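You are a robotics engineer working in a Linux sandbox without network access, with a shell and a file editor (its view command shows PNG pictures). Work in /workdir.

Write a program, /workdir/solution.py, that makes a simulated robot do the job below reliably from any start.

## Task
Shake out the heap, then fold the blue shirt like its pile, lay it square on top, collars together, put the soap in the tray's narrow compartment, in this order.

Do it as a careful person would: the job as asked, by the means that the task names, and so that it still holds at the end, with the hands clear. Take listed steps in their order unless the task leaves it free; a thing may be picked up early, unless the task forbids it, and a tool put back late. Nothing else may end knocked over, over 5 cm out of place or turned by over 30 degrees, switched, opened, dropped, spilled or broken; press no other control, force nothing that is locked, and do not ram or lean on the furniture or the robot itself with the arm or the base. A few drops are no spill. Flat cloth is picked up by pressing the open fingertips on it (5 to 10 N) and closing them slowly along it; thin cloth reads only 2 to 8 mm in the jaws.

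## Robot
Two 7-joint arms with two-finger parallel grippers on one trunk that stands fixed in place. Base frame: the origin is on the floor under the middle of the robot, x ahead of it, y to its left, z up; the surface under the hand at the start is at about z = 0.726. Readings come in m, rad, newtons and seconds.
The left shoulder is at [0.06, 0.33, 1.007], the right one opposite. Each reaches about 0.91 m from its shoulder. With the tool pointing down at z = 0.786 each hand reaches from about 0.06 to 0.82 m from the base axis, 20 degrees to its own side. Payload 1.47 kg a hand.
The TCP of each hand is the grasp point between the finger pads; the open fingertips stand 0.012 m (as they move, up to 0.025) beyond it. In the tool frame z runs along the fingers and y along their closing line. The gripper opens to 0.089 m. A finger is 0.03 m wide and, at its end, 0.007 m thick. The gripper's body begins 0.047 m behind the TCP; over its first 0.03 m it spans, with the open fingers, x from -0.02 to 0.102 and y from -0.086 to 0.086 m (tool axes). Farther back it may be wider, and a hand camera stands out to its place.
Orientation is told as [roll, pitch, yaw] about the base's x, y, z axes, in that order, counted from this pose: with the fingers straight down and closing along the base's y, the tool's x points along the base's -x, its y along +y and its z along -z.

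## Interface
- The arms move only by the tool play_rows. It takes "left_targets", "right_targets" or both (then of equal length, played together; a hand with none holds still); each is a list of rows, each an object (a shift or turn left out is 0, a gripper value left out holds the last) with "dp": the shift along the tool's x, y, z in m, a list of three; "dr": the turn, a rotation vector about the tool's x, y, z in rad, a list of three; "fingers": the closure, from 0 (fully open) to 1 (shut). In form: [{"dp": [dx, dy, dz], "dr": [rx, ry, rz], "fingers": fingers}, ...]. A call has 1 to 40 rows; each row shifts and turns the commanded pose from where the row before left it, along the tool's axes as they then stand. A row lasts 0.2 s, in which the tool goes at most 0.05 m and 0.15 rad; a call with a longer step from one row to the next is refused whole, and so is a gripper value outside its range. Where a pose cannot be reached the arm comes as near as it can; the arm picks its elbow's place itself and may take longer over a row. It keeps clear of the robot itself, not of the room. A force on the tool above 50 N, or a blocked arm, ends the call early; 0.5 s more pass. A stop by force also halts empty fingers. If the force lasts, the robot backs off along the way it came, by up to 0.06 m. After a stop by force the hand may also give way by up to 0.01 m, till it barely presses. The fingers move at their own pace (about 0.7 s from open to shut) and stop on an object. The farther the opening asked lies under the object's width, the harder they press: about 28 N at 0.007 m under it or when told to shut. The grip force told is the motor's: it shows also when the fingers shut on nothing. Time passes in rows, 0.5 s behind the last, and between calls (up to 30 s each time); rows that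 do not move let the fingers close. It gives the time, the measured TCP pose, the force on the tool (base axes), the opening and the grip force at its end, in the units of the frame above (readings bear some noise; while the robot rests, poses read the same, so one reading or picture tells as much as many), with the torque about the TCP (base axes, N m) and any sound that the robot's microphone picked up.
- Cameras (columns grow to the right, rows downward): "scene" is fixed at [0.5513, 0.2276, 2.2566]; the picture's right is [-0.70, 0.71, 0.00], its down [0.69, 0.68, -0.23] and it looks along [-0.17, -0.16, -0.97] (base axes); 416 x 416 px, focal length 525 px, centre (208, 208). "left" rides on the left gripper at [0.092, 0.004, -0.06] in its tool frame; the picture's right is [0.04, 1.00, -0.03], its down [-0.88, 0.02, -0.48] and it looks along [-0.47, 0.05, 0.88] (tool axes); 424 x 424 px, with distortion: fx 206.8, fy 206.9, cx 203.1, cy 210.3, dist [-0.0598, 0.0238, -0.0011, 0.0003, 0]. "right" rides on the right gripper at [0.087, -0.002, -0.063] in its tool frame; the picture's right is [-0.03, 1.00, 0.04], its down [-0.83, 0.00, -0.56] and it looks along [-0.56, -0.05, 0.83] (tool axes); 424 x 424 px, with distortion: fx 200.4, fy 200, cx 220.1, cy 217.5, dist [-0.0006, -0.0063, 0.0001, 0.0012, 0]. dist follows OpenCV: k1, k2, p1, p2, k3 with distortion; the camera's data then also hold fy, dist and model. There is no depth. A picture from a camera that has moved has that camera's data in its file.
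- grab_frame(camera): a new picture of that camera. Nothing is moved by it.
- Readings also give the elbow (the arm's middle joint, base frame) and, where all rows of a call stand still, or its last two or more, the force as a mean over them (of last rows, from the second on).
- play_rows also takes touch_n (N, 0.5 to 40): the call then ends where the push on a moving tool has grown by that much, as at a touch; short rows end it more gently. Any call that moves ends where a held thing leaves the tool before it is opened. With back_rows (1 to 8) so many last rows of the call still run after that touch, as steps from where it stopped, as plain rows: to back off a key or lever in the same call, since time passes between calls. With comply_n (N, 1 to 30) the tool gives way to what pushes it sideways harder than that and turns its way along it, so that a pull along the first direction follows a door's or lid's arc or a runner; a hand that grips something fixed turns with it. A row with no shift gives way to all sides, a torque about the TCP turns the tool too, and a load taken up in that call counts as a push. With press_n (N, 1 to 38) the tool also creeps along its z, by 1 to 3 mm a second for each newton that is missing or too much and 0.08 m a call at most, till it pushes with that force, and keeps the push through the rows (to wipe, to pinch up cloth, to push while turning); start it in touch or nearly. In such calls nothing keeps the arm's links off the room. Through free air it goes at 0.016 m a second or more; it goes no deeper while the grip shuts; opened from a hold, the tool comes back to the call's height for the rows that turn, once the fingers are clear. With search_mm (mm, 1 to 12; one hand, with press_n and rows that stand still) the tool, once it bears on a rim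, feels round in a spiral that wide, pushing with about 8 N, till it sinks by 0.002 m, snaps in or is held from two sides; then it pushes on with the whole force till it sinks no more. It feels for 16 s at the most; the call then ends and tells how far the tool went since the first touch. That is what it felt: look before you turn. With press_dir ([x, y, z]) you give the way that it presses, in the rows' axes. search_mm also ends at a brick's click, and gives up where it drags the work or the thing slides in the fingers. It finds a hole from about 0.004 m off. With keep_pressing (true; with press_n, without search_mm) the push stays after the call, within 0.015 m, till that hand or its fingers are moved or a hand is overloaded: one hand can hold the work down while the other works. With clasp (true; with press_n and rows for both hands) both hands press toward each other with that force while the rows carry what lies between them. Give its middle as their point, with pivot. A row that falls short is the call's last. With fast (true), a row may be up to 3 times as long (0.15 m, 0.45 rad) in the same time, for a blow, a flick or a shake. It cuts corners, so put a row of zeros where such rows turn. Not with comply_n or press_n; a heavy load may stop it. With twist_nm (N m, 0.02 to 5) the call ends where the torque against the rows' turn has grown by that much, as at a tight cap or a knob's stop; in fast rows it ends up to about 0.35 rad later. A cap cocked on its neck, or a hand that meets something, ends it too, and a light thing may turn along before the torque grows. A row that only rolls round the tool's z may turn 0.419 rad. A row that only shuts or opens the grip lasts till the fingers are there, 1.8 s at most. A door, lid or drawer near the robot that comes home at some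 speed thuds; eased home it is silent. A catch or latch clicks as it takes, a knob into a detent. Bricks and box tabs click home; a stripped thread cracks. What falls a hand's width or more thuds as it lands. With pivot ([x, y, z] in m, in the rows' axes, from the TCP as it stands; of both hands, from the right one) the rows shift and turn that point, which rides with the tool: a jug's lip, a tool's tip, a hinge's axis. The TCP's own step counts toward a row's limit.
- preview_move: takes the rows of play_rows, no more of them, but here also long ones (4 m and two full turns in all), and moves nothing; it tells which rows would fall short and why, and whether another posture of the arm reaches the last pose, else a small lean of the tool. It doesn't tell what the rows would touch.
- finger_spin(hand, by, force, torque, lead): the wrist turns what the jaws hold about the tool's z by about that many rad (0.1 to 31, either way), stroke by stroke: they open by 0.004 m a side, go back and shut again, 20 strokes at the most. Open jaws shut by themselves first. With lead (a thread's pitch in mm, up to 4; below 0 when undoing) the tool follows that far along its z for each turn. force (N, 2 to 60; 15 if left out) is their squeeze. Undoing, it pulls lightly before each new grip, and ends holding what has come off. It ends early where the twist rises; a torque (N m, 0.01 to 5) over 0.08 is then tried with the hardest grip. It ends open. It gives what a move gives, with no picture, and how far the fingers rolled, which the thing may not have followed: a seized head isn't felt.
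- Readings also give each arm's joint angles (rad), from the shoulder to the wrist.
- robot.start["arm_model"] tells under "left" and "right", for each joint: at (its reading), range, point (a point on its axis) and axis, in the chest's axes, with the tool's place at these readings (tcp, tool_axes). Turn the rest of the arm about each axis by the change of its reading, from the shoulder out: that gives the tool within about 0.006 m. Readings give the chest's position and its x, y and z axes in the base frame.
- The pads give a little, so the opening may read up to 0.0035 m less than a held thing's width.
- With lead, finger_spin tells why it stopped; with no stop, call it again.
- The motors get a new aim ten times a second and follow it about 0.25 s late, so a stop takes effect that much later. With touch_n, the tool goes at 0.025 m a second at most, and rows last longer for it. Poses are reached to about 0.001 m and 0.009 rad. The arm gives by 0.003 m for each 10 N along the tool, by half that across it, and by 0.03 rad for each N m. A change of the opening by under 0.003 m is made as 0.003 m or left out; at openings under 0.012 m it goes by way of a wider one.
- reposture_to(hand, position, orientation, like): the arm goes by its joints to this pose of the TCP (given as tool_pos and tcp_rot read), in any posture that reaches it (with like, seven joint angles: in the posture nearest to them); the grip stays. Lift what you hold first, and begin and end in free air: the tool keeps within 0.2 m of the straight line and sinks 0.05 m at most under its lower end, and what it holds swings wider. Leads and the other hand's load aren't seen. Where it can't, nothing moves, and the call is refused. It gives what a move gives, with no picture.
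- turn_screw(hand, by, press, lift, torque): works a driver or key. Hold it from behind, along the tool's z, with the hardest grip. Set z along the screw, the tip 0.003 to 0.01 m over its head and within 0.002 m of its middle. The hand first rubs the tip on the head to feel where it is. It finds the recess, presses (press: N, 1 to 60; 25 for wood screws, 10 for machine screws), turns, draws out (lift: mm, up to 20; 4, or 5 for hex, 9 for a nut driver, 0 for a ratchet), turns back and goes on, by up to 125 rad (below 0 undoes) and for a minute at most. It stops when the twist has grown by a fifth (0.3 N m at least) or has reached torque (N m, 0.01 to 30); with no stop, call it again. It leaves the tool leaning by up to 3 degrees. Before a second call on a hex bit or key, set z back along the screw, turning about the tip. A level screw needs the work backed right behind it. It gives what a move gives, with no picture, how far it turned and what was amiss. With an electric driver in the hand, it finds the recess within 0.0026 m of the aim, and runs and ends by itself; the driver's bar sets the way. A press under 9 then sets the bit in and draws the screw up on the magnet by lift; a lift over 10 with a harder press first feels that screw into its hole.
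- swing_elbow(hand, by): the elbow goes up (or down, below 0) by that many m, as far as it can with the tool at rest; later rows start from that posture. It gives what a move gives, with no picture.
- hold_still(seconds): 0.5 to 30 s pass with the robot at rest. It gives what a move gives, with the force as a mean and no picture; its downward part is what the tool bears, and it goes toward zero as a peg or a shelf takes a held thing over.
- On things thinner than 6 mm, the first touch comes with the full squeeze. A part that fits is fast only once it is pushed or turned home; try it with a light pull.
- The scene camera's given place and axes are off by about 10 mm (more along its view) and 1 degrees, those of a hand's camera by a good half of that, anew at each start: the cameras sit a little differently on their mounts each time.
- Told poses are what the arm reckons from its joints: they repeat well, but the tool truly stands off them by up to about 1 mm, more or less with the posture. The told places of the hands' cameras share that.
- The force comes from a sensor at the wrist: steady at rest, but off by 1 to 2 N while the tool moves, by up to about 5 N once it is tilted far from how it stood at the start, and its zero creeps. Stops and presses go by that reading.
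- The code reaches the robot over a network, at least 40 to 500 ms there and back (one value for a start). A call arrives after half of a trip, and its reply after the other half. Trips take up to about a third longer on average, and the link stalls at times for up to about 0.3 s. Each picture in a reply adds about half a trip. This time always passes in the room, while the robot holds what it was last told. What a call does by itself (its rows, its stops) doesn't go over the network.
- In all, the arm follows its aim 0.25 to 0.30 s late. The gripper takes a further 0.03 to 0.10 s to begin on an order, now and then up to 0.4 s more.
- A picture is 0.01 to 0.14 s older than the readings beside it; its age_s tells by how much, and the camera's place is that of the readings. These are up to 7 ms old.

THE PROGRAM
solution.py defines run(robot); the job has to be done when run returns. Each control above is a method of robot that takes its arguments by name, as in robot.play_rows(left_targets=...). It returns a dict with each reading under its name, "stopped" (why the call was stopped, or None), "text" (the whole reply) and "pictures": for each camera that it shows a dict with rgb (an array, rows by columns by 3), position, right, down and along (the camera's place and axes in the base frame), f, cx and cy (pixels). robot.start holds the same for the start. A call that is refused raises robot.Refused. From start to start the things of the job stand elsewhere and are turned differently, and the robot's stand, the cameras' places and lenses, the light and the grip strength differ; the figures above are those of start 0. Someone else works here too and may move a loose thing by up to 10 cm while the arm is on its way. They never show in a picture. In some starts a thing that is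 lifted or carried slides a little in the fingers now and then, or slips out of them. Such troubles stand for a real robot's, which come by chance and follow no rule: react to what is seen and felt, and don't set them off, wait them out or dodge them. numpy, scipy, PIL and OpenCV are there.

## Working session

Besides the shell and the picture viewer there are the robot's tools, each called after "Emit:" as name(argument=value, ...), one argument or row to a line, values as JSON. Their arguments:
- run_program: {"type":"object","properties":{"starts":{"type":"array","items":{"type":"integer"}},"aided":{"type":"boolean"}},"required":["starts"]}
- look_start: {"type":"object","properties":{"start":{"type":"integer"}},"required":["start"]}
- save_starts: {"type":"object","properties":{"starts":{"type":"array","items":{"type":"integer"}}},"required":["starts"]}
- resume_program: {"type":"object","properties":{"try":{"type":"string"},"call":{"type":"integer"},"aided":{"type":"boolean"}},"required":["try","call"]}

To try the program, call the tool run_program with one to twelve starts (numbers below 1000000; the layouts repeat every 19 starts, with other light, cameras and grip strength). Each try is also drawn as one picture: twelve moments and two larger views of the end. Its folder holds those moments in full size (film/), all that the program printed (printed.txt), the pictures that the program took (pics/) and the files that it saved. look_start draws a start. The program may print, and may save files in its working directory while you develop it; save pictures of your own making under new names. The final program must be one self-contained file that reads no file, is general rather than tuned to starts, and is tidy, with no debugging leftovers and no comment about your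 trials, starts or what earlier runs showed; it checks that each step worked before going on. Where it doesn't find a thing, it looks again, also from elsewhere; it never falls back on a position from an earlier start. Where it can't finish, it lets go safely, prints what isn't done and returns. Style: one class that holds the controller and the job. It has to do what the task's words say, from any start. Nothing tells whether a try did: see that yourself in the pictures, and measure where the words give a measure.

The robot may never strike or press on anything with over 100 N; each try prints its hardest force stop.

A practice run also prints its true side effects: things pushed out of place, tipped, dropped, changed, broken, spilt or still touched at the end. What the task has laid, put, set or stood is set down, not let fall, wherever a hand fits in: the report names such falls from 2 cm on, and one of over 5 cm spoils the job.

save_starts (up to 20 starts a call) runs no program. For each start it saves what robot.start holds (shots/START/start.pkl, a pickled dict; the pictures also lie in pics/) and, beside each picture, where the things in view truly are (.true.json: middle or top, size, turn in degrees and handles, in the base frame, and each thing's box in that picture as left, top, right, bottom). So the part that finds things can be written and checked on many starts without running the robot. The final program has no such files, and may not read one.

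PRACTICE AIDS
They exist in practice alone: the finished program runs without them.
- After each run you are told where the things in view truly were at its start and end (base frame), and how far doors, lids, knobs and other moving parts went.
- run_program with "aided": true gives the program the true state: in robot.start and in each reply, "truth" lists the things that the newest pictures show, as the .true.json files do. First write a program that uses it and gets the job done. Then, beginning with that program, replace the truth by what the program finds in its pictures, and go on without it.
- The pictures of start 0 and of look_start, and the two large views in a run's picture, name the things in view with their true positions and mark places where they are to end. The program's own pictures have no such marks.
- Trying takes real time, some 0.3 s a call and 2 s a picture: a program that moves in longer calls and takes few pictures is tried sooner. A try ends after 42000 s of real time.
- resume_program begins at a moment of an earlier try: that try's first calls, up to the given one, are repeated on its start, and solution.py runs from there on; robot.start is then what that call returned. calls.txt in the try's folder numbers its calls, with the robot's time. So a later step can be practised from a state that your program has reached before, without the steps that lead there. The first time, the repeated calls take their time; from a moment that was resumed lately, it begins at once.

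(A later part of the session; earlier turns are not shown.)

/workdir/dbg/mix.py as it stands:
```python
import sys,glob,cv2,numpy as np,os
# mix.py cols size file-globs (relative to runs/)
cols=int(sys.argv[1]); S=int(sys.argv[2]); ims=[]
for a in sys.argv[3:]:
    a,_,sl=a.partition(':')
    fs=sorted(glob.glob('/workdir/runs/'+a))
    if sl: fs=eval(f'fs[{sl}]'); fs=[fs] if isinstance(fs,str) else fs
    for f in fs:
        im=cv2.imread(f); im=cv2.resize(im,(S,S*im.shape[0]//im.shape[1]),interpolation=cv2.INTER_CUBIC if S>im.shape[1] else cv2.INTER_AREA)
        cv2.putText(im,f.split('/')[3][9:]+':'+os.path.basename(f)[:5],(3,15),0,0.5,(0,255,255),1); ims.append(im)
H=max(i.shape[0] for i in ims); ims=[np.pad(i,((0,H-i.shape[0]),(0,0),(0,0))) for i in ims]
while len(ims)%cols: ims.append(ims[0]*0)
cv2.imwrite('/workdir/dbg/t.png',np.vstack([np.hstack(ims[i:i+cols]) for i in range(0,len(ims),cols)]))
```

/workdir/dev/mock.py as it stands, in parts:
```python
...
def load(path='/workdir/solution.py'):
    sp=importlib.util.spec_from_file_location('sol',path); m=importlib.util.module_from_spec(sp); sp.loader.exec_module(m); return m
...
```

```bash
cd /workdir; cat dev/mock.py dev/kin.py; cat dev/f15.py dev/e17.py; cat dev/e16.py; cat dbg/prog.py; python3 -c "
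import pickle;d=pickle.load(open('sim/layouts.pkl','rb'));print(type(d));
for k in (d if isinstance(d,dict) else range(len(d))): print(k,d[k])"
```

```text
"""kinematics-only stand-in: replays the pictures/truth of a saved start; reports reach, joint and elbow trouble"""
import sys,os,json,pickle,importlib.util,numpy as np
sys.path.insert(0,'/workdir/dev')
from fitik import *
TOLD=np.diag([-1.,1,-1])
def segdist(a,b,c,d):
    t=np.linspace(0,1,9)[:,None]; return np.linalg.norm((a+(b-a)*t)[:,None]-(c+(d-c)*t)[None],axis=-1).min()
class Mock:
    class Refused(Exception): pass
    def __init__(s,i):
        s.start=pickle.load(open(f'/workdir/shots/{i}/start.pkl','rb')); s.i=i
        s.truth=sum([json.load(open(f'/workdir/shots/{i}/pics/000_{c}.true.json'))['things'] for c in ('scene','left','right')],[])
        n=[t for t in s.truth if 'narrow' in t['name']][0]; a=np.radians(n['yaw']+90); s.a=a; s.zt=n['top'][2]-.004
        s.tray=np.array(n['top'][:2])+.65*n['size'][0]*np.array([np.cos(a),np.sin(a)])
        s.truth.append(dict(name='orange van tray',centre=[*s.tray,s.zt+.009],yaw=n['yaw'],size=[n['size'][0]*1.032,n['size'][0]*1.58],foot_top_z=[s.zt]))
        s.start['truth']=s.truth
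        s.q={h:np.array(s.start[h+'_joint angles']) for h in M}; s.w={h:.089 for h in M}; s.t=0; s.n=0; s.warn={}
    def flag(s,k,v):
        s.warn[(s.n,k)]=max(s.warn.get((s.n,k),-9),round(float(v),3))
    def links(s,h):
        p,R,P,A=fk(h,s.q[h]); z=R[:,2]
        return [(P[0],P[3],.06),(P[3],P[4],.055),(P[4],P[6]-z*.1,.055),(P[6]-z*.1,P[6],.045),(p-z*.1-R[:,1]*.03,p-z*.1+R[:,1]*.03,.04),(p-z*.06,p-z*.06+R[:,0]*.09,.018),(p-z*.05,p+z*.01,.015)]
    def check(s):
        L={h:s.links(h) for h in M}
        v=np.array([-np.sin(s.a),np.cos(s.a)])
        for a,b,r in L['left'][1:]:
            for p in (a,b):
                d=(p[:2]-s.tray)@v+r-1.02
                if d>0: s.flag('wall',d)
        d=min(segdist(a,b,c,e)-r-q for a,b,r in L['left'][1:] for c,e,q in L['right'][1:])
        if d<.02: s.flag('arms',-d)
        for h in M:
            rg=np.array(M[h]['range']); m=np.minimum(s.q[h]-rg[:,0],rg[:,1]-s.q[h])
            if m.min()<.06: s.flag(h[0]+'lim%d'%(m.argmin()+1),-m.min())
            sh=L[h][0][0]; d=min(segdist(a,b,sh,sh-[0,0,.27])-r-.065 for a,b,r in L[h][2:])
            if d<.02: s.flag(h[0]+'base',-d)
    def reply(s,text=''):
        r=dict(stopped=None,text=text,t=round(s.t,1),pictures={})
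        for h in M:
            p,R,P,A=fk(h,s.q[h])
            r.update({h+'_tool_pos':p.tolist(),h+'_tcp_rot':Rot.from_matrix(R@TOLD).as_euler('xyz').tolist(),h+'_wrist_force':[0,0,0],h+'_torque':[0,0,0],h+'_gripper_width':s.w[h],h+'_joint angles':s.q[h].tolist(),h+'_elbow':P[3].tolist(),h+'_finger_force':0})
        d=np.linalg.norm(np.array(r['left_tool_pos'])-r['right_tool_pos']); f=max(0,d-.44)*100
        r['left_wrist_force'][1]=-f; r['right_wrist_force'][1]=f
        return r
    def play_rows(s,fast=False,**k):
        s.n+=1; hs=[h for h in M if h+'_targets' in k]; cur={h:fk(h,s.q[h])[:2] for h in hs}; text=''
        assert 1<=len(k[hs[0]+'_targets'])<=40 and not (fast and 'press_n' in k)
        for i in range(len(k[hs[0]+'_targets'])):
            dt=.2
            for h in hs:
                row=k[h+'_targets'][i]; p,R=cur[h]; dp=np.array(row['dp']); dr=np.array(row['dr']); q0=s.q[h]
                assert np.linalg.norm(dp)<=(.15 if fast else .05) and np.linalg.norm(dr)<=(.45 if fast else .15),(dp,dr)
                for u in (.33,.66,1):
                    cur[h]=p+R@dp*u,R@Rot.from_rotvec(dr*u).as_matrix(); s.q[h]=ik(h,s.q[h],*cur[h])
                e=np.linalg.norm(fk(h,s.q[h])[0]-cur[h][0])
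                if e>.003: s.flag(h[0]+'short',e)
                if abs(s.q[h]-q0).max()>.7: s.flag(h[0]+'whip',abs(s.q[h]-q0).max())
                dt=max(dt,abs(s.q[h]-q0).max()/1.3)
                if 'fingers' in row:
                    assert 0<=row['fingers']<=1; s.w[h]=max(.003,.089*(1-row['fingers']))
            s.t+=dt; s.check()
        s.t+=1
        return s.reply(text)
    def reposture_to(s,hand,position,orientation,like):
        s.n+=1; s.q[hand]=ik(hand,np.array(like),np.array(position),Rot.from_euler('xyz',orientation).as_matrix()@TOLD,it=50); s.t+=3; s.check()
        e=np.linalg.norm(fk(hand,s.q[hand])[0]-position)
        if e>.003: s.flag('repost',e)
        return s.reply()
    def hold_still(s,seconds): s.n+=1; s.t+=seconds; return s.reply()
    def grab_frame(s,camera):
        s.n+=1; return dict(pictures={camera:s.start['pictures']['scene']},truth=s.truth,text='',stopped=None)
def load(path='/workdir/solution.py'):
    sp=importlib.util.spec_from_file_location('sol',path); m=importlib.util.module_from_spec(sp); sp.loader.exec_module(m); return m
if __name__=='__main__':
    os.makedirs('/tmp/mock',exist_ok=True); os.chdir('/tmp/mock'); m=load()
    for i in sys.argv[1:]:
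        r=Mock(int(i)); m.run(r); print(i,'t=%.0f'%r.t,' '.join(f'{n}:{k}={v}' for (n,k),v in r.warn.items()))
        t=open('log.txt').read()
        if 'Traceback' in t: print(t[t.index('Traceback'):])
import numpy as np, pickle
from scipy.spatial.transform import Rotation as Rot
np.set_printoptions(precision=4, suppress=True, linewidth=200)
M=pickle.load(open('/workdir/shots/0/start.pkl','rb'))['arm_model']
CH=np.array([0,0,1.007])
def rod(a,t):
    K=np.array([[0,-a[2],a[1]],[a[2],0,-a[0]],[-a[1],a[0],0]]); return np.eye(3)+np.sin(t)*K+(1-np.cos(t))*K@K
def fk(h,q):
    m=M[h]; R=np.eye(3); t=np.zeros(3); P=[];A=[]
    for i in range(7):
        a=np.array(m['axis'][i]); a/=np.linalg.norm(a); p=np.array(m['point'][i])
        P.append(R@p+t+CH); A.append(R@a)
        Ri=rod(a,q[i]-m['at'][i]); t=R@(p-Ri@p)+t; R=R@Ri
    return R@np.array(m['tcp'])+t+CH, R@np.array(m['tool_axes']).T, np.array(P), np.array(A)
if __name__=='__main__':
    for h in M:
        for x in fk(h,np.zeros(7)): print(x)
    for j4 in [0,0.2,0.4,0.6,1,2,3,3.15]:
        P=fk('right',[0,0,0,j4,0,0,0])[2]; print(j4,np.linalg.norm(P[4]-P[0]),P[4]-P[0])
def frame15(c):
    c.turn = np.radians(-4); c.lane = 0.26
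    c.origin = np.r_[np.array([.551, -.536]) - unit(c.turn) * 0.29 + unit(c.turn + np.pi/2) * (.1665 + c.lane), .724]
def raw(c, cam, tag='', h=0.003):
    pic = c.picture(cam); c.show(pic, np.zeros(c.cells.shape[:2], bool), height=h); return pic
def qpinch(c, g, above=.10, gap=.04, press=8, rows=(0,), tilt=0):
    at = lambda z: {h: dict(at=[*p, z+tilt*.02], yaw=y, gap=gap, lean=[0, -SIDE[h]*tilt]) for h, (p, y) in g.items()}
    c.move(at(above), {**at(.025), 'speed': .35}, {**at(.003), 'speed': .1})
    c.move({**{h: dict(gap=gap) for h in g}, 'rows': 3}, *[{h: dict(gap=gap*k) for h in g} for k in rows], press_n=press)
def P(u, s, z, l=0, m=0., y=None, **k): return {**{h: dict(at=[u, m+SIDE[h]*s/2, z], lean=[l, 0], **({} if y is None else {'yaw': -SIDE[h]*y})) for h in HANDS}, **k}
def letgo(c, gap=.035):
    c.move({h: dict(gap=gap) for h in HANDS}, {h: dict(at=c.place(h)+[0, 0, .08]) for h in HANDS},
           {'left': dict(at=[.12, .14, .48], yaw=0, lean=[.45, 0], gap=JAWS), 'right': dict(at=[.1, -.3, .42], yaw=0, lean=[.3, 0])})
    for h in HANDS: c.straighten(h)
def look(c):
    pic = c.picture('left'); cloth = c.cloth_in(pic); c.show(pic, cloth); return cloth, c.keys()[:, :2]
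def uv(a): return np.array(a)/norm(a)
def tension(c): return (c.force('right')-c.force('left'))[1]/2
def must(c):
    assert type(c.robot).__name__ == 'Mock' or all(c.holds(h) for h in HANDS)
def prep(c):
    L = lambda at, o=0, **k: {'left': dict(at=at, lean=o*unit(c.outward('left', at)), **k)}
    c.reposture('right', [.1,-.3,.42], 0, [.3,0]); c.reposture('left', [.15,.2,.4], 0, [.4,0])
    c.move(L([.069,.39,.1], yaw=.28, gap=.07), {**L([.069,.39,.004]), 'speed': .2}, {'left': dict(gap=.04)}, L([.069,.39,.04]), L([.03,.525,.04], yaw=-np.pi/2),
           {**L([.03,.525,.005]), 'speed': .1}, {'left': dict(gap=.065)}, L([.03,.525,.1]), L([.15,.38,.2], gap=.05, yaw=0))
    c.reposture('left', [.25,.305,.15], 0, .8*unit(c.outward('left', [.25,.305])))
    c.move({**L([.30,.31,.055], o=.8), 'speed': .2}, {'left': dict(gap=0)})
    c.move(L([.60,.31,.058], o=.8), speed=.15)
    c.move({'left': dict(gap=.03)}, L([.56,.31,.14], o=.8), L([.4,.3,.2], yaw=0))
def hang(c, s, D, m, y, stretch=True):
    must(c); c.move({h: dict(at=c.place(h)*.97+.03*c.place(OTHER[h])+[0, 0, .2]) for h in HANDS}, P(.25, s, D+.05, .5, m, y)); must(c)
    while stretch and tension(c) < 1.2 and s < .62:
        s += .025; c.move(P(.25, s, D+.05, .5, m, y)); must(c)
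    return s
def lay(c, s, D, m, u):
    far = min(u+D, .50)
    c.move(P(far, s, D+.03, .9, m, speed=.3), P(far, s, D-.03, .9, m, speed=.15), P(u+.2, s, .2, 0, m), P(u, s, .015, 0, m, speed=.25), speed=.35); must(c)
def ends(c, cloth, u, inset=.028):
    pts = c.cells[cloth & (abs(c.cells[...,0]-u) < .004)]
    if type(c.robot).__name__ == 'Mock': return np.array([u,.38]), np.array([u,-.18])
    return np.array([u, pts[:,1].max()-inset]), np.array([u, pts[:,1].min()+inset])
def fake(c): return type(c.robot).__name__ == 'Mock'
def two(c, cloth, uh, us, yl, yr, **k):
    q, p = ends(c, cloth, uh)[0], ends(c, cloth, us)[1]; c.log(q, p); assert q[1]-p[1] > .42
    qpinch(c, {'left': (q, yl), 'right': (p, yr)}, **k); must(c); return norm(q-p), (q+p)[1]/2
def edge(c, cloth, axis, at, default):
    if fake(c): return default
    pts = c.cells[cloth & (abs(c.cells[...,1-axis]-at) < .004)][:, axis]; return pts.min(), pts.max()
def shove(c, v0, v1):
    d = np.sign(v1-v0); R = lambda v, z, **k: {'right': dict(at=[.31, v, z], lean=[0, .3*d], yaw=-d*np.pi/2, gap=JAWS), **k}
    c.move(R(v0-d*.04, .15), R(v0-d*.04, .0, speed=.2), R(v1-d*.015, .0, speed=.12)); c.move(R(v1-d*.03, .0), R(v1-d*.04, .15))
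def drape(c, s, m, u, floor, L=.365):
    far = u+L
    c.move(P(far-.05, s, floor+L+.05, 0, m, 0), P(far, s, floor+L+.03, 0, m, speed=.12), P(far, s, floor+L+.01, 0, m, rows=3), speed=.25); c.picture('scene')
    c.move(P(far-.06, s, floor+L-.04, 0, m), P(u+.03, s, floor+.06, 0, m), P(u, s, floor+.025, 0, m), speed=.18)
def settle(c, hands, want=6):
    for i in range(5):
        F = {h: c.force(h)[2] for h in hands}
        if fake(c) or all(want/2 < f < want+7 for f in F.values()): break
        c.move({h: dict(at=c.place(h)-[0, 0, .003 if F[h] < 1.2 else want*.0003+(want-F[h])*.0002], lean=c.pose(h)[4:]) for h in hands})
def qpinch(c, g, above=.10, gap=.04, tilt=0, floor=0, **k):
    at = lambda z: {h: dict(at=[*p, z+tilt*.015+floor], yaw=y, gap=gap, lean=[0, -SIDE[h]*tilt]) for h, (p, y) in g.items()}
    c.move(at(above), {**at(.02), 'speed': .35}, {**at(.0), 'speed': .1}); settle(c, g)
    c.move({h: dict(gap=0) for h in g})
def letgo(c, gap=.035, v=.16):
    c.move({h: dict(gap=gap) for h in HANDS}, {h: dict(at=c.place(h)+[0, .02*SIDE[h], .05], lean=c.pose(h)[4:]) for h in HANDS},
           {'left': dict(at=[.15, .3, .2])}, {'right': dict(at=[.3, -.3, .25])},
           {'left': dict(at=[.12, v, .48], yaw=0, lean=[.45, 0], gap=JAWS), 'right': dict(at=[.1, -.4, .42], yaw=0, lean=[.3, 0])})
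    for h in HANDS: c.straighten(h)
def stay(c, h, dz=0, **k): return dict(at=c.place(h)+[0, 0, dz], lean=c.pose(h)[4:], **k)
def qpinch(c, g, above=.10, gap=.04, tilt=0, floor=0, **k):
    at = lambda z: {h: dict(at=[*p, z+tilt*.015+floor], yaw=y, gap=gap, lean=tilt*unit(y)) for h, (p, y) in g.items()}
    c.move(at(above), {**at(.02), 'speed': .35}, {**at(.0), 'speed': .1}); settle(c, g)
    c.move({**{h: stay(c, h, .0005, gap=0) for h in g}, 'rows': 3})
def wrench(c, C0, t0, C1, t1, half=.26):
    d = np.sign(t1-t0); e = C1-C0; P = (C0+C1)/2+np.array([-e[1], e[0]])/2/np.tan((t1-t0)/2); G = C0-(half-.003)*unit(t0)
    R = lambda t, z, a, **k: {'right': dict(at=[*(P+norm(G-P)*unit(heading(G-P)+t-t0)), z], yaw=t-d*a-np.pi*(d < 0), gap=JAWS), **k}
    c.move(R(t0, .1, .9), R(t0, -.005, .9, speed=.15), R(t0, -.005, .33, speed=.15))
    c.move(*[R(t, -.005, .33) for t in np.linspace(t0, t1, 13)[1:]], speed=.15)
    c.move(R(t1, -.005, .7, speed=.15), R(t1, .15, .7))
def letgo(c, gap=.045, v=.16):
    c.move({**{h: dict(gap=gap) for h in HANDS}, 'rows': 2}, {**{h: dict(at=c.place(h)+[0, 0, .14], lean=c.pose(h)[4:]) for h in HANDS}, 'speed': .3},
           {'left': dict(at=[.12, v, .48], yaw=0, lean=[.45, 0], gap=JAWS), 'right': dict(at=[.1, -.4, .42], yaw=0, lean=[.3, 0])})
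    for h in HANDS: c.straighten(h)
def experiment(c):
    frame15(c); m = .09; prep(c); f = fake(c)
    qpinch(c, {'left': ([.085,-.075], -np.pi/2), 'right': ([.42,-.075], 0)}, .14)
    s = hang(c, .53, .58, m, np.pi/2); lay(c, s, .52, m, 0); letgo(c); cloth, K = look(c)
    S = K[2+K[2:4,0].argmax()]
    s, _ = two(c, cloth, .35 if f else S[0]-.095, .4 if f else K[:2,0].max()-.03, 0, 0); m = .07
    s = hang(c, .51, .62, m, np.pi/2); lay(c, s, .58, m, 0); letgo(c); cloth, K = look(c)
    if f: p, q = np.array([.44, .1]), np.array([.02, .1])
    else:
        vp, vq = edge(c, cloth, 1, .38, 0)[0]+.31, edge(c, cloth, 1, .05, 0)[0]+.31
        p, q = np.array([edge(c, cloth, 0, vp, 0)[1]-.026, vp]), np.array([edge(c, cloth, 0, vq, 0)[0]+.02, vq])
    qpinch(c, {'left': (p, 0), 'right': (q, 0)}, gap=.045); must(c); s = norm(p-q)+.01
    R = lambda u, v, z, t, y, l=0, **k: {**{h: dict(at=[*([u, v]+SIDE[h]*s/2*unit(t)), z], yaw=t+y, lean=[l, 0]) for h in HANDS}, **k}
    c.move(R(.23, .1, .2, .1, 0), R(.23, .12, .36, .6, 0), R(.2, .2, .4, 1.1, -.5), R(.04, .28, .4, np.pi/2, -np.pi/2), speed=.35); must(c)
    c.move(P(.04, s, .34, 0, .28, speed=.15), P(.36, s, .05, 0, .28), P(.41, s, .015, 0, .28, speed=.15), speed=.3); letgo(c, v=.25); cloth, K = look(c)
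    C0, C1 = np.array([.29, -.4265]), np.array([.16, -.275]); wrench(c, C0, 0, C1, np.pi/2); c.straighten('right'); raw(c, 'scene', h=.04); raw(c, 'left', h=.04)
    t = c.truth['orange van tray' if f else 'folded blue shirt']; T = c.to_bench(t['centre'])[:2]; c.log(T, t['yaw'])
    if f or norm(T-[.16, -.235]) > .04: T = np.array([.16, -.235])
    v = .145 if f else K[4, 1]-.135; a, b = edge(c, cloth, 0, v, (.1, .42)); hem = .12 if f else K[K[:2, 1].argmin(), 0]; c.log(a, b, hem)
    a = max(a, hem)+.028; b -= .024; s = b-a+.01; u = (a+b)/2
    qpinch(c, {'left': ([a, v], 0), 'right': ([b, v], 0)}, gap=.06); must(c)
    c.move(R(u, v, .15, np.pi, -np.pi), speed=.25); raw(c, 'scene'); c.picture('left'); c.picture('right')
    m = T[1]-.186+.03+s/2; f0 = .043; U = T[0]; F = lambda u, z, l=0, **k: R(U+u, m, z+f0, np.pi/2, -np.pi, l, **k)
    c.move(R(u, v, .35, 2.6, -np.pi), R(.15, .0, .54, 2., -np.pi, .4), F(-.10, .53, .5), speed=.35); must(c)
    c.move(F(-.10, .46, .5, speed=.15), F(.23, .215, .5), F(.08, .21, .3), F(-.04, .11, .3), F(-.11, .03, .3, speed=.15), speed=.3); raw(c, 'scene', h=.06)
    letgo(c, v=-.05); raw(c, 'left', h=.06); raw(c, 'scene', h=.06)
def experiment(c):
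    frame15(c); m = .09; prep(c); f = fake(c)
    qpinch(c, {'left': ([.085,-.075], -np.pi/2), 'right': ([.42,-.075], 0)}, .14)
    s = hang(c, .53, .58, m, np.pi/2); lay(c, s, .52, m, 0); letgo(c); cloth, K = look(c)
    s, _ = two(c, cloth, K[4,0]+.16, K[:2,0].max()-.035, 0, 0)
    s = hang(c, .55, .58, m, np.pi/2); lay(c, s, .52, m, 0); letgo(c); cloth, K = look(c)
    s, _ = two(c, cloth, K[4,0]+.135, K[:2,0].max()-.095, -np.pi/2, np.pi/2, gap=.045); m = .175
    s = hang(c, s+.02, .50, m, np.pi/2)
    c.move(P(.0, s, .53, 0, m), P(.0, s, .46, 0, m, speed=.15), P(.38, s, .06, 0, m), P(.40, s, .015, 0, m, speed=.15), speed=.3); letgo(c); cloth, K = look(c)
    u = .14; s, m = two(c, cloth, u, u, -np.pi/2, np.pi/2, gap=.045)
    c.move(P(u+.03, s+.02, .10, 0, m), P(u+.15, s+.03, .22, 0, m), P(u+.17, s+.03, .19, 0, m), P(u, s+.03, .015, 0, m, speed=.2), speed=.25)
    letgo(c); cloth, K = look(c)
    vc = .18 if f else c.cells[cloth & (c.cells[..., 0] > .12)][:, 1].max()-.36; a, b = edge(c, cloth, 0, vc, (.13, .43)); s = b-a-.06; u = (a+b)/2
    qpinch(c, {'left': ([a+.026, vc], -.5), 'right': ([b-.026, vc], .6)}, gap=.04, tilt=.15, floor=.003); must(c)
    Q = lambda u, v, z, t=0, l=.15, y=-.5: {h: dict(at=[*([u, v]-SIDE[h]*s/2*unit(t)), z], **(dict(lean=l*unit(y), yaw=y) if h == 'left' else dict(lean=.15*unit(.6)))) for h in HANDS}
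    c.move(Q(u, vc+.03, .09), Q(u, vc+.19, .21), Q(u, vc+.19, .18), Q(u, vc, .03), speed=.2); letgo(c); cloth, K = look(c)
    vf = .15 if f else np.percentile(c.cells[cloth][:, 1], .5)
    C0, C1 = np.array([.29, -.4265]), np.array([u-.005, vf-.275]); wrench(c, C0, 0, C1, np.pi/2); c.straighten('right'); raw(c, 'left', h=.02)
    t = c.truth['orange van tray' if f else 'folded blue shirt']; T = c.to_bench(t['centre'])[:2]; th = wrap(np.radians(t['yaw'])-c.turn, 0, np.pi); c.log(T, th)
    if f: T, th = np.array([u, -.09]), 0
    assert abs(th) < .3 and abs(T[0]-u) < .06
    v = max(vf+.022, vc+.012); a, b = edge(c, cloth, 0, v, (.13, .41)); a = max(a, u-.15); s = b-a-.065
    qpinch(c, {'left': ([a+.03, v], -.9), 'right': ([b-.03, v], .6)}, gap=.04, tilt=.15, floor=.008); must(c)
    E = T-unit(th+np.pi/2)*.165
    c.move(Q(u, v, .08, y=-.9), Q(*(E+unit(th+np.pi/2)*.22), .08, th, .6, -1.1), speed=.12); c.picture('scene')
    c.move(Q(*E, .075, th, 1.05, -1.15), Q(*E, .06, th, 1.05, -1.15), speed=.12); must(c)
    letgo(c, v=0); raw(c, 'left', h=.055); c.picture('scene'); c.picture('right')
    t = c.truth['orange van tray']; C1, t1 = (C1, np.pi/2) if f else (c.to_bench(t['centre'])[:2], wrap(np.radians(t['yaw'])-c.turn, 0, np.pi)+np.pi/2); c.log(C1, t1)
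    wrench(c, C1, t1, C0, 0); c.reposture('right', [.2, -.4, .36], 0, [.45, 0]); c.picture('right')
import os; os.environ.setdefault('OPENBLAS_NUM_THREADS', '1')
import glob,sys,time
sys.path.insert(0,'/workdir/dbg')
from survey import load,frame
import pickle
_s=''.join(open(f).read() for f in sorted(glob.glob('/workdir/src/[a-x]_*.py'))); open('/tmp/prog_src.py','w').write(_s)
exec(compile(_s,'/tmp/prog_src.py','exec'))
np.set_printoptions(precision=3,suppress=True,linewidth=200)
class R:
    def __init__(s,st): s.start=st
def sheet(ims, cols=4, width=1900, path='/workdir/dbg/t.png'):
    ims = list(ims)
    while len(ims) % cols: ims.append(ims[0]*0)
    im = np.vstack([np.hstack(ims[i:i+cols]) for i in range(0, len(ims), cols)]); k = min(1, width/im.shape[1]); cv2.imwrite(path, cv2.resize(im, None, fx=k, fy=k, interpolation=cv2.INTER_AREA))
def px(p): return np.round((np.array([.8,.7])-np.asarray(p)[...,:2])[...,::-1]/.002).astype(np.int32)
def ready(i,true_frame=True):
    st,pics,truth=load(i); c=ShirtJob(R(st)); c.mount,c.origin[2]=pickle.load(open('/workdir/dbg/cal.pkl','rb'))[i]
    if true_frame: o,c.turn,_,_=frame(truth); c.origin[:2]=o[:2]
    return c,[(n,remounted(p,c.mount[n])) for n,p in pics+[('scene',st['pictures']['scene'])]],truth
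<class 'dict'>
0 {'origin': array([ 0.32474832, -0.06264343,  0.72844838]), 'turn': np.float64(0.008906585039886707), 'tray': (array([ 0.27745903, -0.39509343]), np.float64(0.029117981786977), array([0.48428006, 0.31755465])), 'pile': (array([ 0.30727226, -0.39307372]), np.float64(0.027020449064700802), array([0.35046662, 0.28946187])), 'soap': (array([0.13853046, 0.5060736 ]), np.float64(0.8567056331648649), array([0.08524173, 0.05330127])), 'basket': (array([0.362, 0.431]), np.float64(6.661338147750939e-16), array([0.279, 0.234])), 'heap': array([0.25276398, 0.05639443])}
1 {'origin': array([ 0.26684624, -0.19046108,  0.73592311]), 'turn': np.float64(0.004906585039886703), 'tray': (array([ 0.31973493, -0.38278274]), np.float64(0.03224688397862985), array([0.4714322 , 0.30500264])), 'pile': (array([ 0.34894395, -0.38343057]), np.float64(0.03569910849078051), array([0.35027668, 0.29345576])), 'soap': (array([0.145, 0.444]), np.float64(0.7853981633974483), array([0.07212489, 0.04384062])), 'basket': (array([0.41885642, 0.45626953]), np.float64(-0.2799999999999996), array([0.276, 0.225])), 'heap': array([0.25543753, 0.05720845])}
2 {'origin': array([ 0.27951279, -0.09333856,  0.72795231]), 'turn': np.float64(0.020906585039886717), 'tray': (array([ 0.318, -0.412]), np.float64(0.0), array([0.512, 0.332])), 'pile': (array([ 0.34865171, -0.41402537]), np.float64(0.007575612432379919), array([0.34186898, 0.28226463])), 'soap': (array([0.08765094, 0.4159717 ]), np.float64(-0.5070984952744404), array([0.07478901, 0.04856429])), 'basket': (array([0.42841624, 0.49895092]), np.float64(0.12000000000000077), array([0.297, 0.234])), 'heap': array([0.25773435, 0.05696306])}
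3 {'origin': array([ 0.26976794, -0.08514986,  0.74098634]), 'turn': np.float64(-0.011813170079772992), 'tray': (array([ 0.31599984, -0.38590338]), np.float64(-0.048271658970449494), array([0.45758231, 0.29710279])), 'pile': (array([ 0.3435621 , -0.39140902]), np.float64(-0.04461327458100728), array([0.34736831, 0.28803455])), 'soap': (array([0.1206, 0.3788]), np.float64(0.4636475906407118), array([0.07870959, 0.0491935 ])), 'basket': (array([0.43678779, 0.43530637]), np.float64(0.380000000000001), array([0.279, 0.222])), 'heap': array([0.24319734, 0.08902894])}
4 {'origin': array([ 0.35216877, -0.05077834,  0.74033882]), 'turn': np.float64(0.09726646259971662), 'tray': (array([ 0.18847351, -0.43698861]), np.float64(-0.04726205460119992), array([0.24921575, 0.30194624])), 'pile': (array([ 0.21847351, -0.43698861]), np.float64(-0.04726205460119992), array([0.346, 0.286])), 'soap': (array([0.1108, 0.4304]), np.float64(0.4636475906407118), array([0.08407616, 0.05724334])), 'basket': (array([0.42755374, 0.39330153]), np.float64(0.24000000000000088), array([0.294, 0.222])), 'heap': array([0.213019  , 0.09453824])}
5 {'origin': array([ 0.19906469, -0.15941822,  0.72538251]), 'turn': np.float64(-0.06235987755982976), 'tray': (array([ 0.284, -0.432]), np.float64(0.0), array([0.496, 0.324])), 'pile': (array([ 0.31648873, -0.43105371]), np.float64(0.011904200035491641), array([0.34573741, 0.29143173])), 'soap': (array([0.11166762, 0.43920344]), np.float64(1.299849513283543), array([0.07858024, 0.04839001])), 'basket': (array([0.40104511, 0.39292106]), np.float64(0.2600000000000009), array([0.324, 0.225])), 'heap': array([0.24100464, 0.05454352])}
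6 {'origin': array([0.29408541, 0.03581695, 0.72876854]), 'turn': np.float64(-0.1176263401595462), 'tray': (array([ 0.28363143, -0.41911506]), np.float64(-0.015074290718175565), array([0.48402541, 0.31605454])), 'pile': (array([ 0.313, -0.422]), np.float64(0.0), array([0.346, 0.284])), 'soap': (array([0.0957, 0.4309]), np.float64(1.4288992423318942), array([0.08372144, 0.04723473])), 'basket': (array([0.38691425, 0.42998805]), np.float64(0.20000000000000084), array([0.291, 0.24 ])), 'heap': array([0.25714939, 0.05574609])}
7 {'origin': array([ 0.31119222, -0.11308152,  0.73184895]), 'turn': np.float64(-0.0547197551196596), 'tray': (array([ 0.28456799, -0.40808439]), np.float64(-0.04079376894561548), array([0.49371137, 0.32165055])), 'pile': (array([ 0.31383651, -0.40978692]), np.float64(-0.03602058532386643), array([0.34573956, 0.28304151])), 'soap': (array([0.12207692, 0.42261538]), np.float64(-0.5880026660299575), array([0.07377513, 0.04770422])), 'basket': (array([0.38245883, 0.46526862]), np.float64(0.400000000000001), array([0.279, 0.243])), 'heap': array([0.25817057, 0.05528425])}
8 {'origin': array([ 0.26830364, -0.10556491,  0.73738394]), 'turn': np.float64(-0.015813170079772995), 'tray': (array([ 0.27879754, -0.39388239]), np.float64(-0.05334737769203102), array([0.48611328, 0.31536625])), 'pile': (array([ 0.30717442, -0.39794567]), np.float64(-0.046840742516749856), array([0.34459038, 0.28453133])), 'soap': (array([0.14057692, 0.48011538]), np.float64(0.6610431878767433), array([0.08104016, 0.0513956 ])), 'basket': (array([0.43988644, 0.48412247]), np.float64(-0.0799999999999994), array([0.288, 0.237])), 'heap': array([0.25884852, 0.05566491])}
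9 {'origin': array([ 0.24649908, -0.11924265,  0.73389545]), 'turn': np.float64(-0.08526646259971633), 'tray': (array([ 0.32449542, -0.41682497]), np.float64(-0.0055554871919598625), array([0.4918813 , 0.32021728])), 'pile': (array([ 0.356, -0.417]), np.float64(0.0), array([0.344, 0.286])), 'soap': (array([0.15999231, 0.37936154]), np.float64(1.8370484034233607), array([0.07595322, 0.04701031])), 'basket': (array([0.42228533, 0.47171768]), np.float64(0.1400000000000008), array([0.3  , 0.222])), 'heap': array([0.24093472, 0.09912153])}
10 {'origin': array([ 0.28866264, -0.15810861,  0.73581693]), 'turn': np.float64(-0.1056263401595462), 'tray': (array([ 0.28260693, -0.43555491]), np.float64(-0.03554055053737981), array([0.48746974, 0.31536518])), 'pile': (array([ 0.31142855, -0.43521515]), np.float64(-0.024091754169183854), array([0.34474331, 0.29249341])), 'soap': (array([0.12547059, 0.37111765]), np.float64(1.0303767594355482), array([0.07408739, 0.04664762])), 'basket': (array([0.42319204, 0.43290356]), np.float64(-0.11999999999999944), array([0.309, 0.225])), 'heap': array([0.23735944, 0.03130791])}
11 {'origin': array([ 0.21354004, -0.05991583,  0.73832658]), 'turn': np.float64(-0.059093414960113354), 'tray': (array([ 0.29468166, -0.40909689]), np.float64(0.09804527421667597), array([0.48797303, 0.31621174])), 'pile': (array([ 0.32564672, -0.40727153]), np.float64(0.11487660210878803), array([0.3489922 , 0.28549044])), 'soap': (array([0.11156471, 0.46545882]), np.float64(1.789465271463238), array([0.08460288, 0.04924321])), 'basket': (array([0.33378379, 0.47457109]), np.float64(-0.0799999999999994), array([0.315, 0.234])), 'heap': array([0.25694498, 0.05017834])}
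12 {'origin': array([0.34021634, 0.00095712, 0.7297128 ]), 'turn': np.float64(-0.059813170079773034), 'tray': (array([ 0.28222236, -0.4267526 ]), np.float64(-0.005524860839424051), array([0.51728494, 0.33606117])), 'pile': (array([ 0.313, -0.429]), np.float64(0.0), array([0.346, 0.282])), 'soap': (array([0.09984615, 0.34376923]), np.float64(0.982793660764939), array([0.07710333, 0.04548542])), 'basket': (array([0.365, 0.395]), np.float64(6.661338147750939e-16), array([0.24 , 0.228])), 'heap': array([0.21372721, 0.09098167])}
13 {'origin': array([ 0.31614903, -0.0780589 ,  0.7296318 ]), 'turn': np.float64(0.11907963267948976), 'tray': (array([ 0.29545497, -0.4421236 ]), np.float64(0.04230279508184953), array([0.48504715, 0.31346535])), 'pile': (array([ 0.32404795, -0.44229452]), np.float64(0.0370201154540547), array([0.34798363, 0.28558197])), 'soap': (array([0.11043077, 0.43675385]), np.float64(-0.5191461699927682), array([0.07590926, 0.04936582])), 'basket': (array([0.4195241 , 0.42233545]), np.float64(0.12000000000000077), array([0.282, 0.213])), 'heap': array([0.24003383, 0.06298933])}
14 {'origin': array([ 0.24235588, -0.21190896,  0.72121231]), 'turn': np.float64(-0.019093414960113318), 'tray': (array([ 0.28222398, -0.4162182 ]), np.float64(0.053047530720423564), array([0.45482832, 0.29894172])), 'pile': (array([ 0.31130368, -0.41380209]), np.float64(0.07047133705367259), array([0.3494364 , 0.29622762])), 'soap': (array([0.087, 0.443]), np.float64(0.0), array([0.074, 0.046])), 'basket': (array([0.32513384, 0.4634306 ]), np.float64(0.30000000000000093), array([0.285, 0.243])), 'heap': array([0.25862483, 0.05585688])}
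15 {'origin': array([ 0.26052364, -0.12246212,  0.72473585]), 'turn': np.float64(-0.027813170079773006), 'tray': (array([ 0.3025623 , -0.40594249]), np.float64(-0.03997870849399687), array([0.51143102, 0.33381305])), 'pile': (array([ 0.33361366, -0.40836293]), np.float64(-0.031239811693011266), array([0.34520648, 0.2859854 ])), 'soap': (array([0.11620984, 0.4191082 ]), np.float64(0.23109067700652752), array([0.07856049, 0.04993057])), 'basket': (array([0.434, 0.44 ]), np.float64(6.661338147750939e-16), array([0.309, 0.216])), 'heap': array([0.23442385, 0.11302506])}
16 {'origin': array([ 0.23033027, -0.20279279,  0.7313918 ]), 'turn': np.float64(-0.0205467074800566), 'tray': (array([ 0.32238046, -0.39434859]), np.float64(0.029991001362413172), array([0.49363791, 0.3214154 ])), 'pile': (array([ 0.3530359 , -0.39288218]), np.float64(0.0259681883449292), array([0.35105043, 0.28888958])), 'soap': (array([0.1215, 0.4025]), np.float64(-0.5404195673593484), array([0.08231932, 0.05179258])), 'basket': (array([0.40964994, 0.49270691]), np.float64(0.08000000000000074), array([0.3  , 0.219])), 'heap': array([0.23956845, 0.1047369 ])}
17 {'origin': array([ 0.34036668, -0.06827403,  0.72053312]), 'turn': np.float64(0.025266462599716558), 'tray': (array([ 0.29050632, -0.40373097]), np.float64(0.059630752582991), array([0.49979665, 0.32521201])), 'pile': (array([ 0.31979248, -0.40271504]), np.float64(0.0682698099714234), array([0.34514284, 0.28180355])), 'soap': (array([0.07308989, 0.47705618]), np.float64(2.129396029914698), array([0.07822784, 0.04918391])), 'basket': (array([0.37702789, 0.42961068]), np.float64(-0.13999999999999946), array([0.312, 0.225])), 'heap': array([0.25615059, 0.05682084])}
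18 {'origin': array([ 0.20051072, -0.20697864,  0.72809859]), 'turn': np.float64(-0.02199999999999988), 'tray': (array([ 0.27728325, -0.3953935 ]), np.float64(0.026731600116157272), array([0.49651773, 0.32383079])), 'pile': (array([ 0.31007073, -0.39311203]), np.float64(0.022723359583263103), array([0.34936433, 0.29278803])), 'soap': (array([0.08783146, 0.48473034]), np.float64(1.0121970231492585), array([0.07907584, 0.0498199 ])), 'basket': (array([0.38622079, 0.46107779]), np.float64(-0.01999999999999935), array([0.291, 0.228])), 'heap': array([0.25532778, 0.05560885])}
```

```bash
cd /workdir; ls runs runs/020*/ runs/020*/pics | head -80; python3 dbg/mix.py 3 620 '020*/v*.png'; cat dev/fitik.py | head -40; cat dbg/survey.py
```

```text
runs:
002_start0
003_start0
003_start12
003_start15
003_start4
004_start12
004_start15
004_start2
005_start1
006_start12
006_start15
006_start2
007_start15
008_start15
009_start15
010_start15
011_start15
012_start0
012_start1
012_start10
012_start11
012_start2
012_start3
012_start4
012_start5
012_start6
012_start7
012_start8
012_start9
013_start12
013_start13
013_start14
013_start15
013_start16
013_start17
013_start18
014_start15
015_start15
016_start15
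017_start15
018_start15
019_start15
020_start15

runs/020_start15/:
calls.txt
film
film.png
hist.pkl
log.txt
pics
printed.txt
solution.py
v017.png
v027.png
v033.png
v038.png
v039.png
v044.png
v049.png
v051.png
v052.png

runs/020_start15/pics:
041_scene.json
041_scene.png
066_left.json
066_left.png
078_left.json
078_left.png
087_left.json
087_left.png
093_scene.json
093_scene.png
094_left.json
094_left.png
100_scene.json
100_scene.png
101_left.json
from kin import *
import glob,sys
np.set_printoptions(precision=2)
def jac(h,q):
    p,R,P,A=fk(h,q); return p,R,np.vstack([np.cross(A,p-P).T,A.T])
def ik(h,q,pt,Rt,lam=0.02,W=np.ones(7),it=12):
    q=q.copy(); rg=np.array(M[h]['range'])
    for i in range(it):
        p,R,J=jac(h,q); e=np.r_[pt-p,0.3*Rot.from_matrix(Rt@R.T).as_rotvec()]; J[3:]*=0.3
        if np.linalg.norm(e)<2e-4: break
        q=np.clip(q+W*(J.T@np.linalg.solve((J*W)@J.T+lam**2*np.eye(6),e)),rg[:,0],rg[:,1])
    return q
if __name__=='__main__':
  for f in sorted(glob.glob('../runs/004*/hist.pkl'))[1:]:
    prev=None
    for i,(n,a,r) in enumerate(pickle.load(open(f,'rb'))):
        if 't' not in r: continue
        if n=='play_rows' and 'press_n' not in a and not r['stopped'] and 'reach' not in r['text']:
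            D=[]
            for h in M:
                if h+'_targets' not in a: continue
                q=np.array(prev[h+'_joint angles']); p,R,_,_=fk(h,q); d=[]
                for row in a[h+'_targets']:
                    q0=q
                    for u in (.25,.5,.75,1):
                        q=ik(h,q,p+R@row['dp']*u,R@Rot.from_rotvec(np.array(row['dr'])*u).as_matrix())
                    p=p+R@row['dp']; R=R@Rot.from_rotvec(row['dr']).as_matrix(); d.append(abs(q-q0).max())
                D.append(d)
                if len(d)>2: print(i+1,h[0],q-r[h+'_joint angles'],'elb',fk(h,q)[2][3]-r[h+'_elbow'])
            d=np.max(D,0)
            if len(d)>2: print('    T %.1f rows %.1f'%(r['t']-prev['t'],.2*len(d)),[round(float(np.maximum(.2,d/s).sum()),1) for s in (1,1.5,2,3)])
        prev=r
import pickle,glob,sys,numpy as np,cv2
sys.path.insert(0,'/workdir/dbg')
from util import *
def load(i):
    d=glob.glob(f'/workdir/runs/01[23]_start{i}')[0]
    h=pickle.load(open(d+'/hist.pkl','rb'))
    st=pickle.load(open(f'/workdir/shots/{i}/start.pkl','rb'))
    pics=[(c,st['pictures'][c]) for c in ('left','right')]; truth={}
    for n,k,r,f in h:
        if n=='grab_frame':
            pics.append((k['camera'],r['pictures'][k['camera']]))
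            for t in r.get('truth') or []:
                m=t['name']
                if m!='folded blue shirt' or m not in truth or t['centre'][2]>truth[m]['centre'][2]-.005: truth[m]=t
    return st,pics,truth
if __name__=='__main__':
    i=int(sys.argv[1]); st,pics,truth=load(i)
    for t in truth.values(): print(t)
    print({k:v for k,v in pics[2][1].items() if k!='rgb'})
    ims=[p['rgb'][...,::-1] for c,p in pics]
    cv2.imwrite('/workdir/dbg/t.png',np.vstack([np.hstack(ims[0::2]),np.hstack(ims[1::2])]))
def frame(truth):
    n=truth["tray's narrow compartment"]; a=np.radians(n['yaw']+90); R=np.array([[np.cos(a),-np.sin(a)],[np.sin(a),np.cos(a)]])
    t=truth.get('orange van tray') or dict(centre=np.array(n['top'][:2])+.65*n['size'][0]*R[:,0],size=[n['size'][0]*1.032,n['size'][0]*1.58])
    o=np.array(t['centre'][:2])+R@[-.29,t['size'][0]/2+.26]
    return np.r_[o,n['top'][2]-.004],a,(lambda p:(np.array(p[:2])-o)@R),t
```

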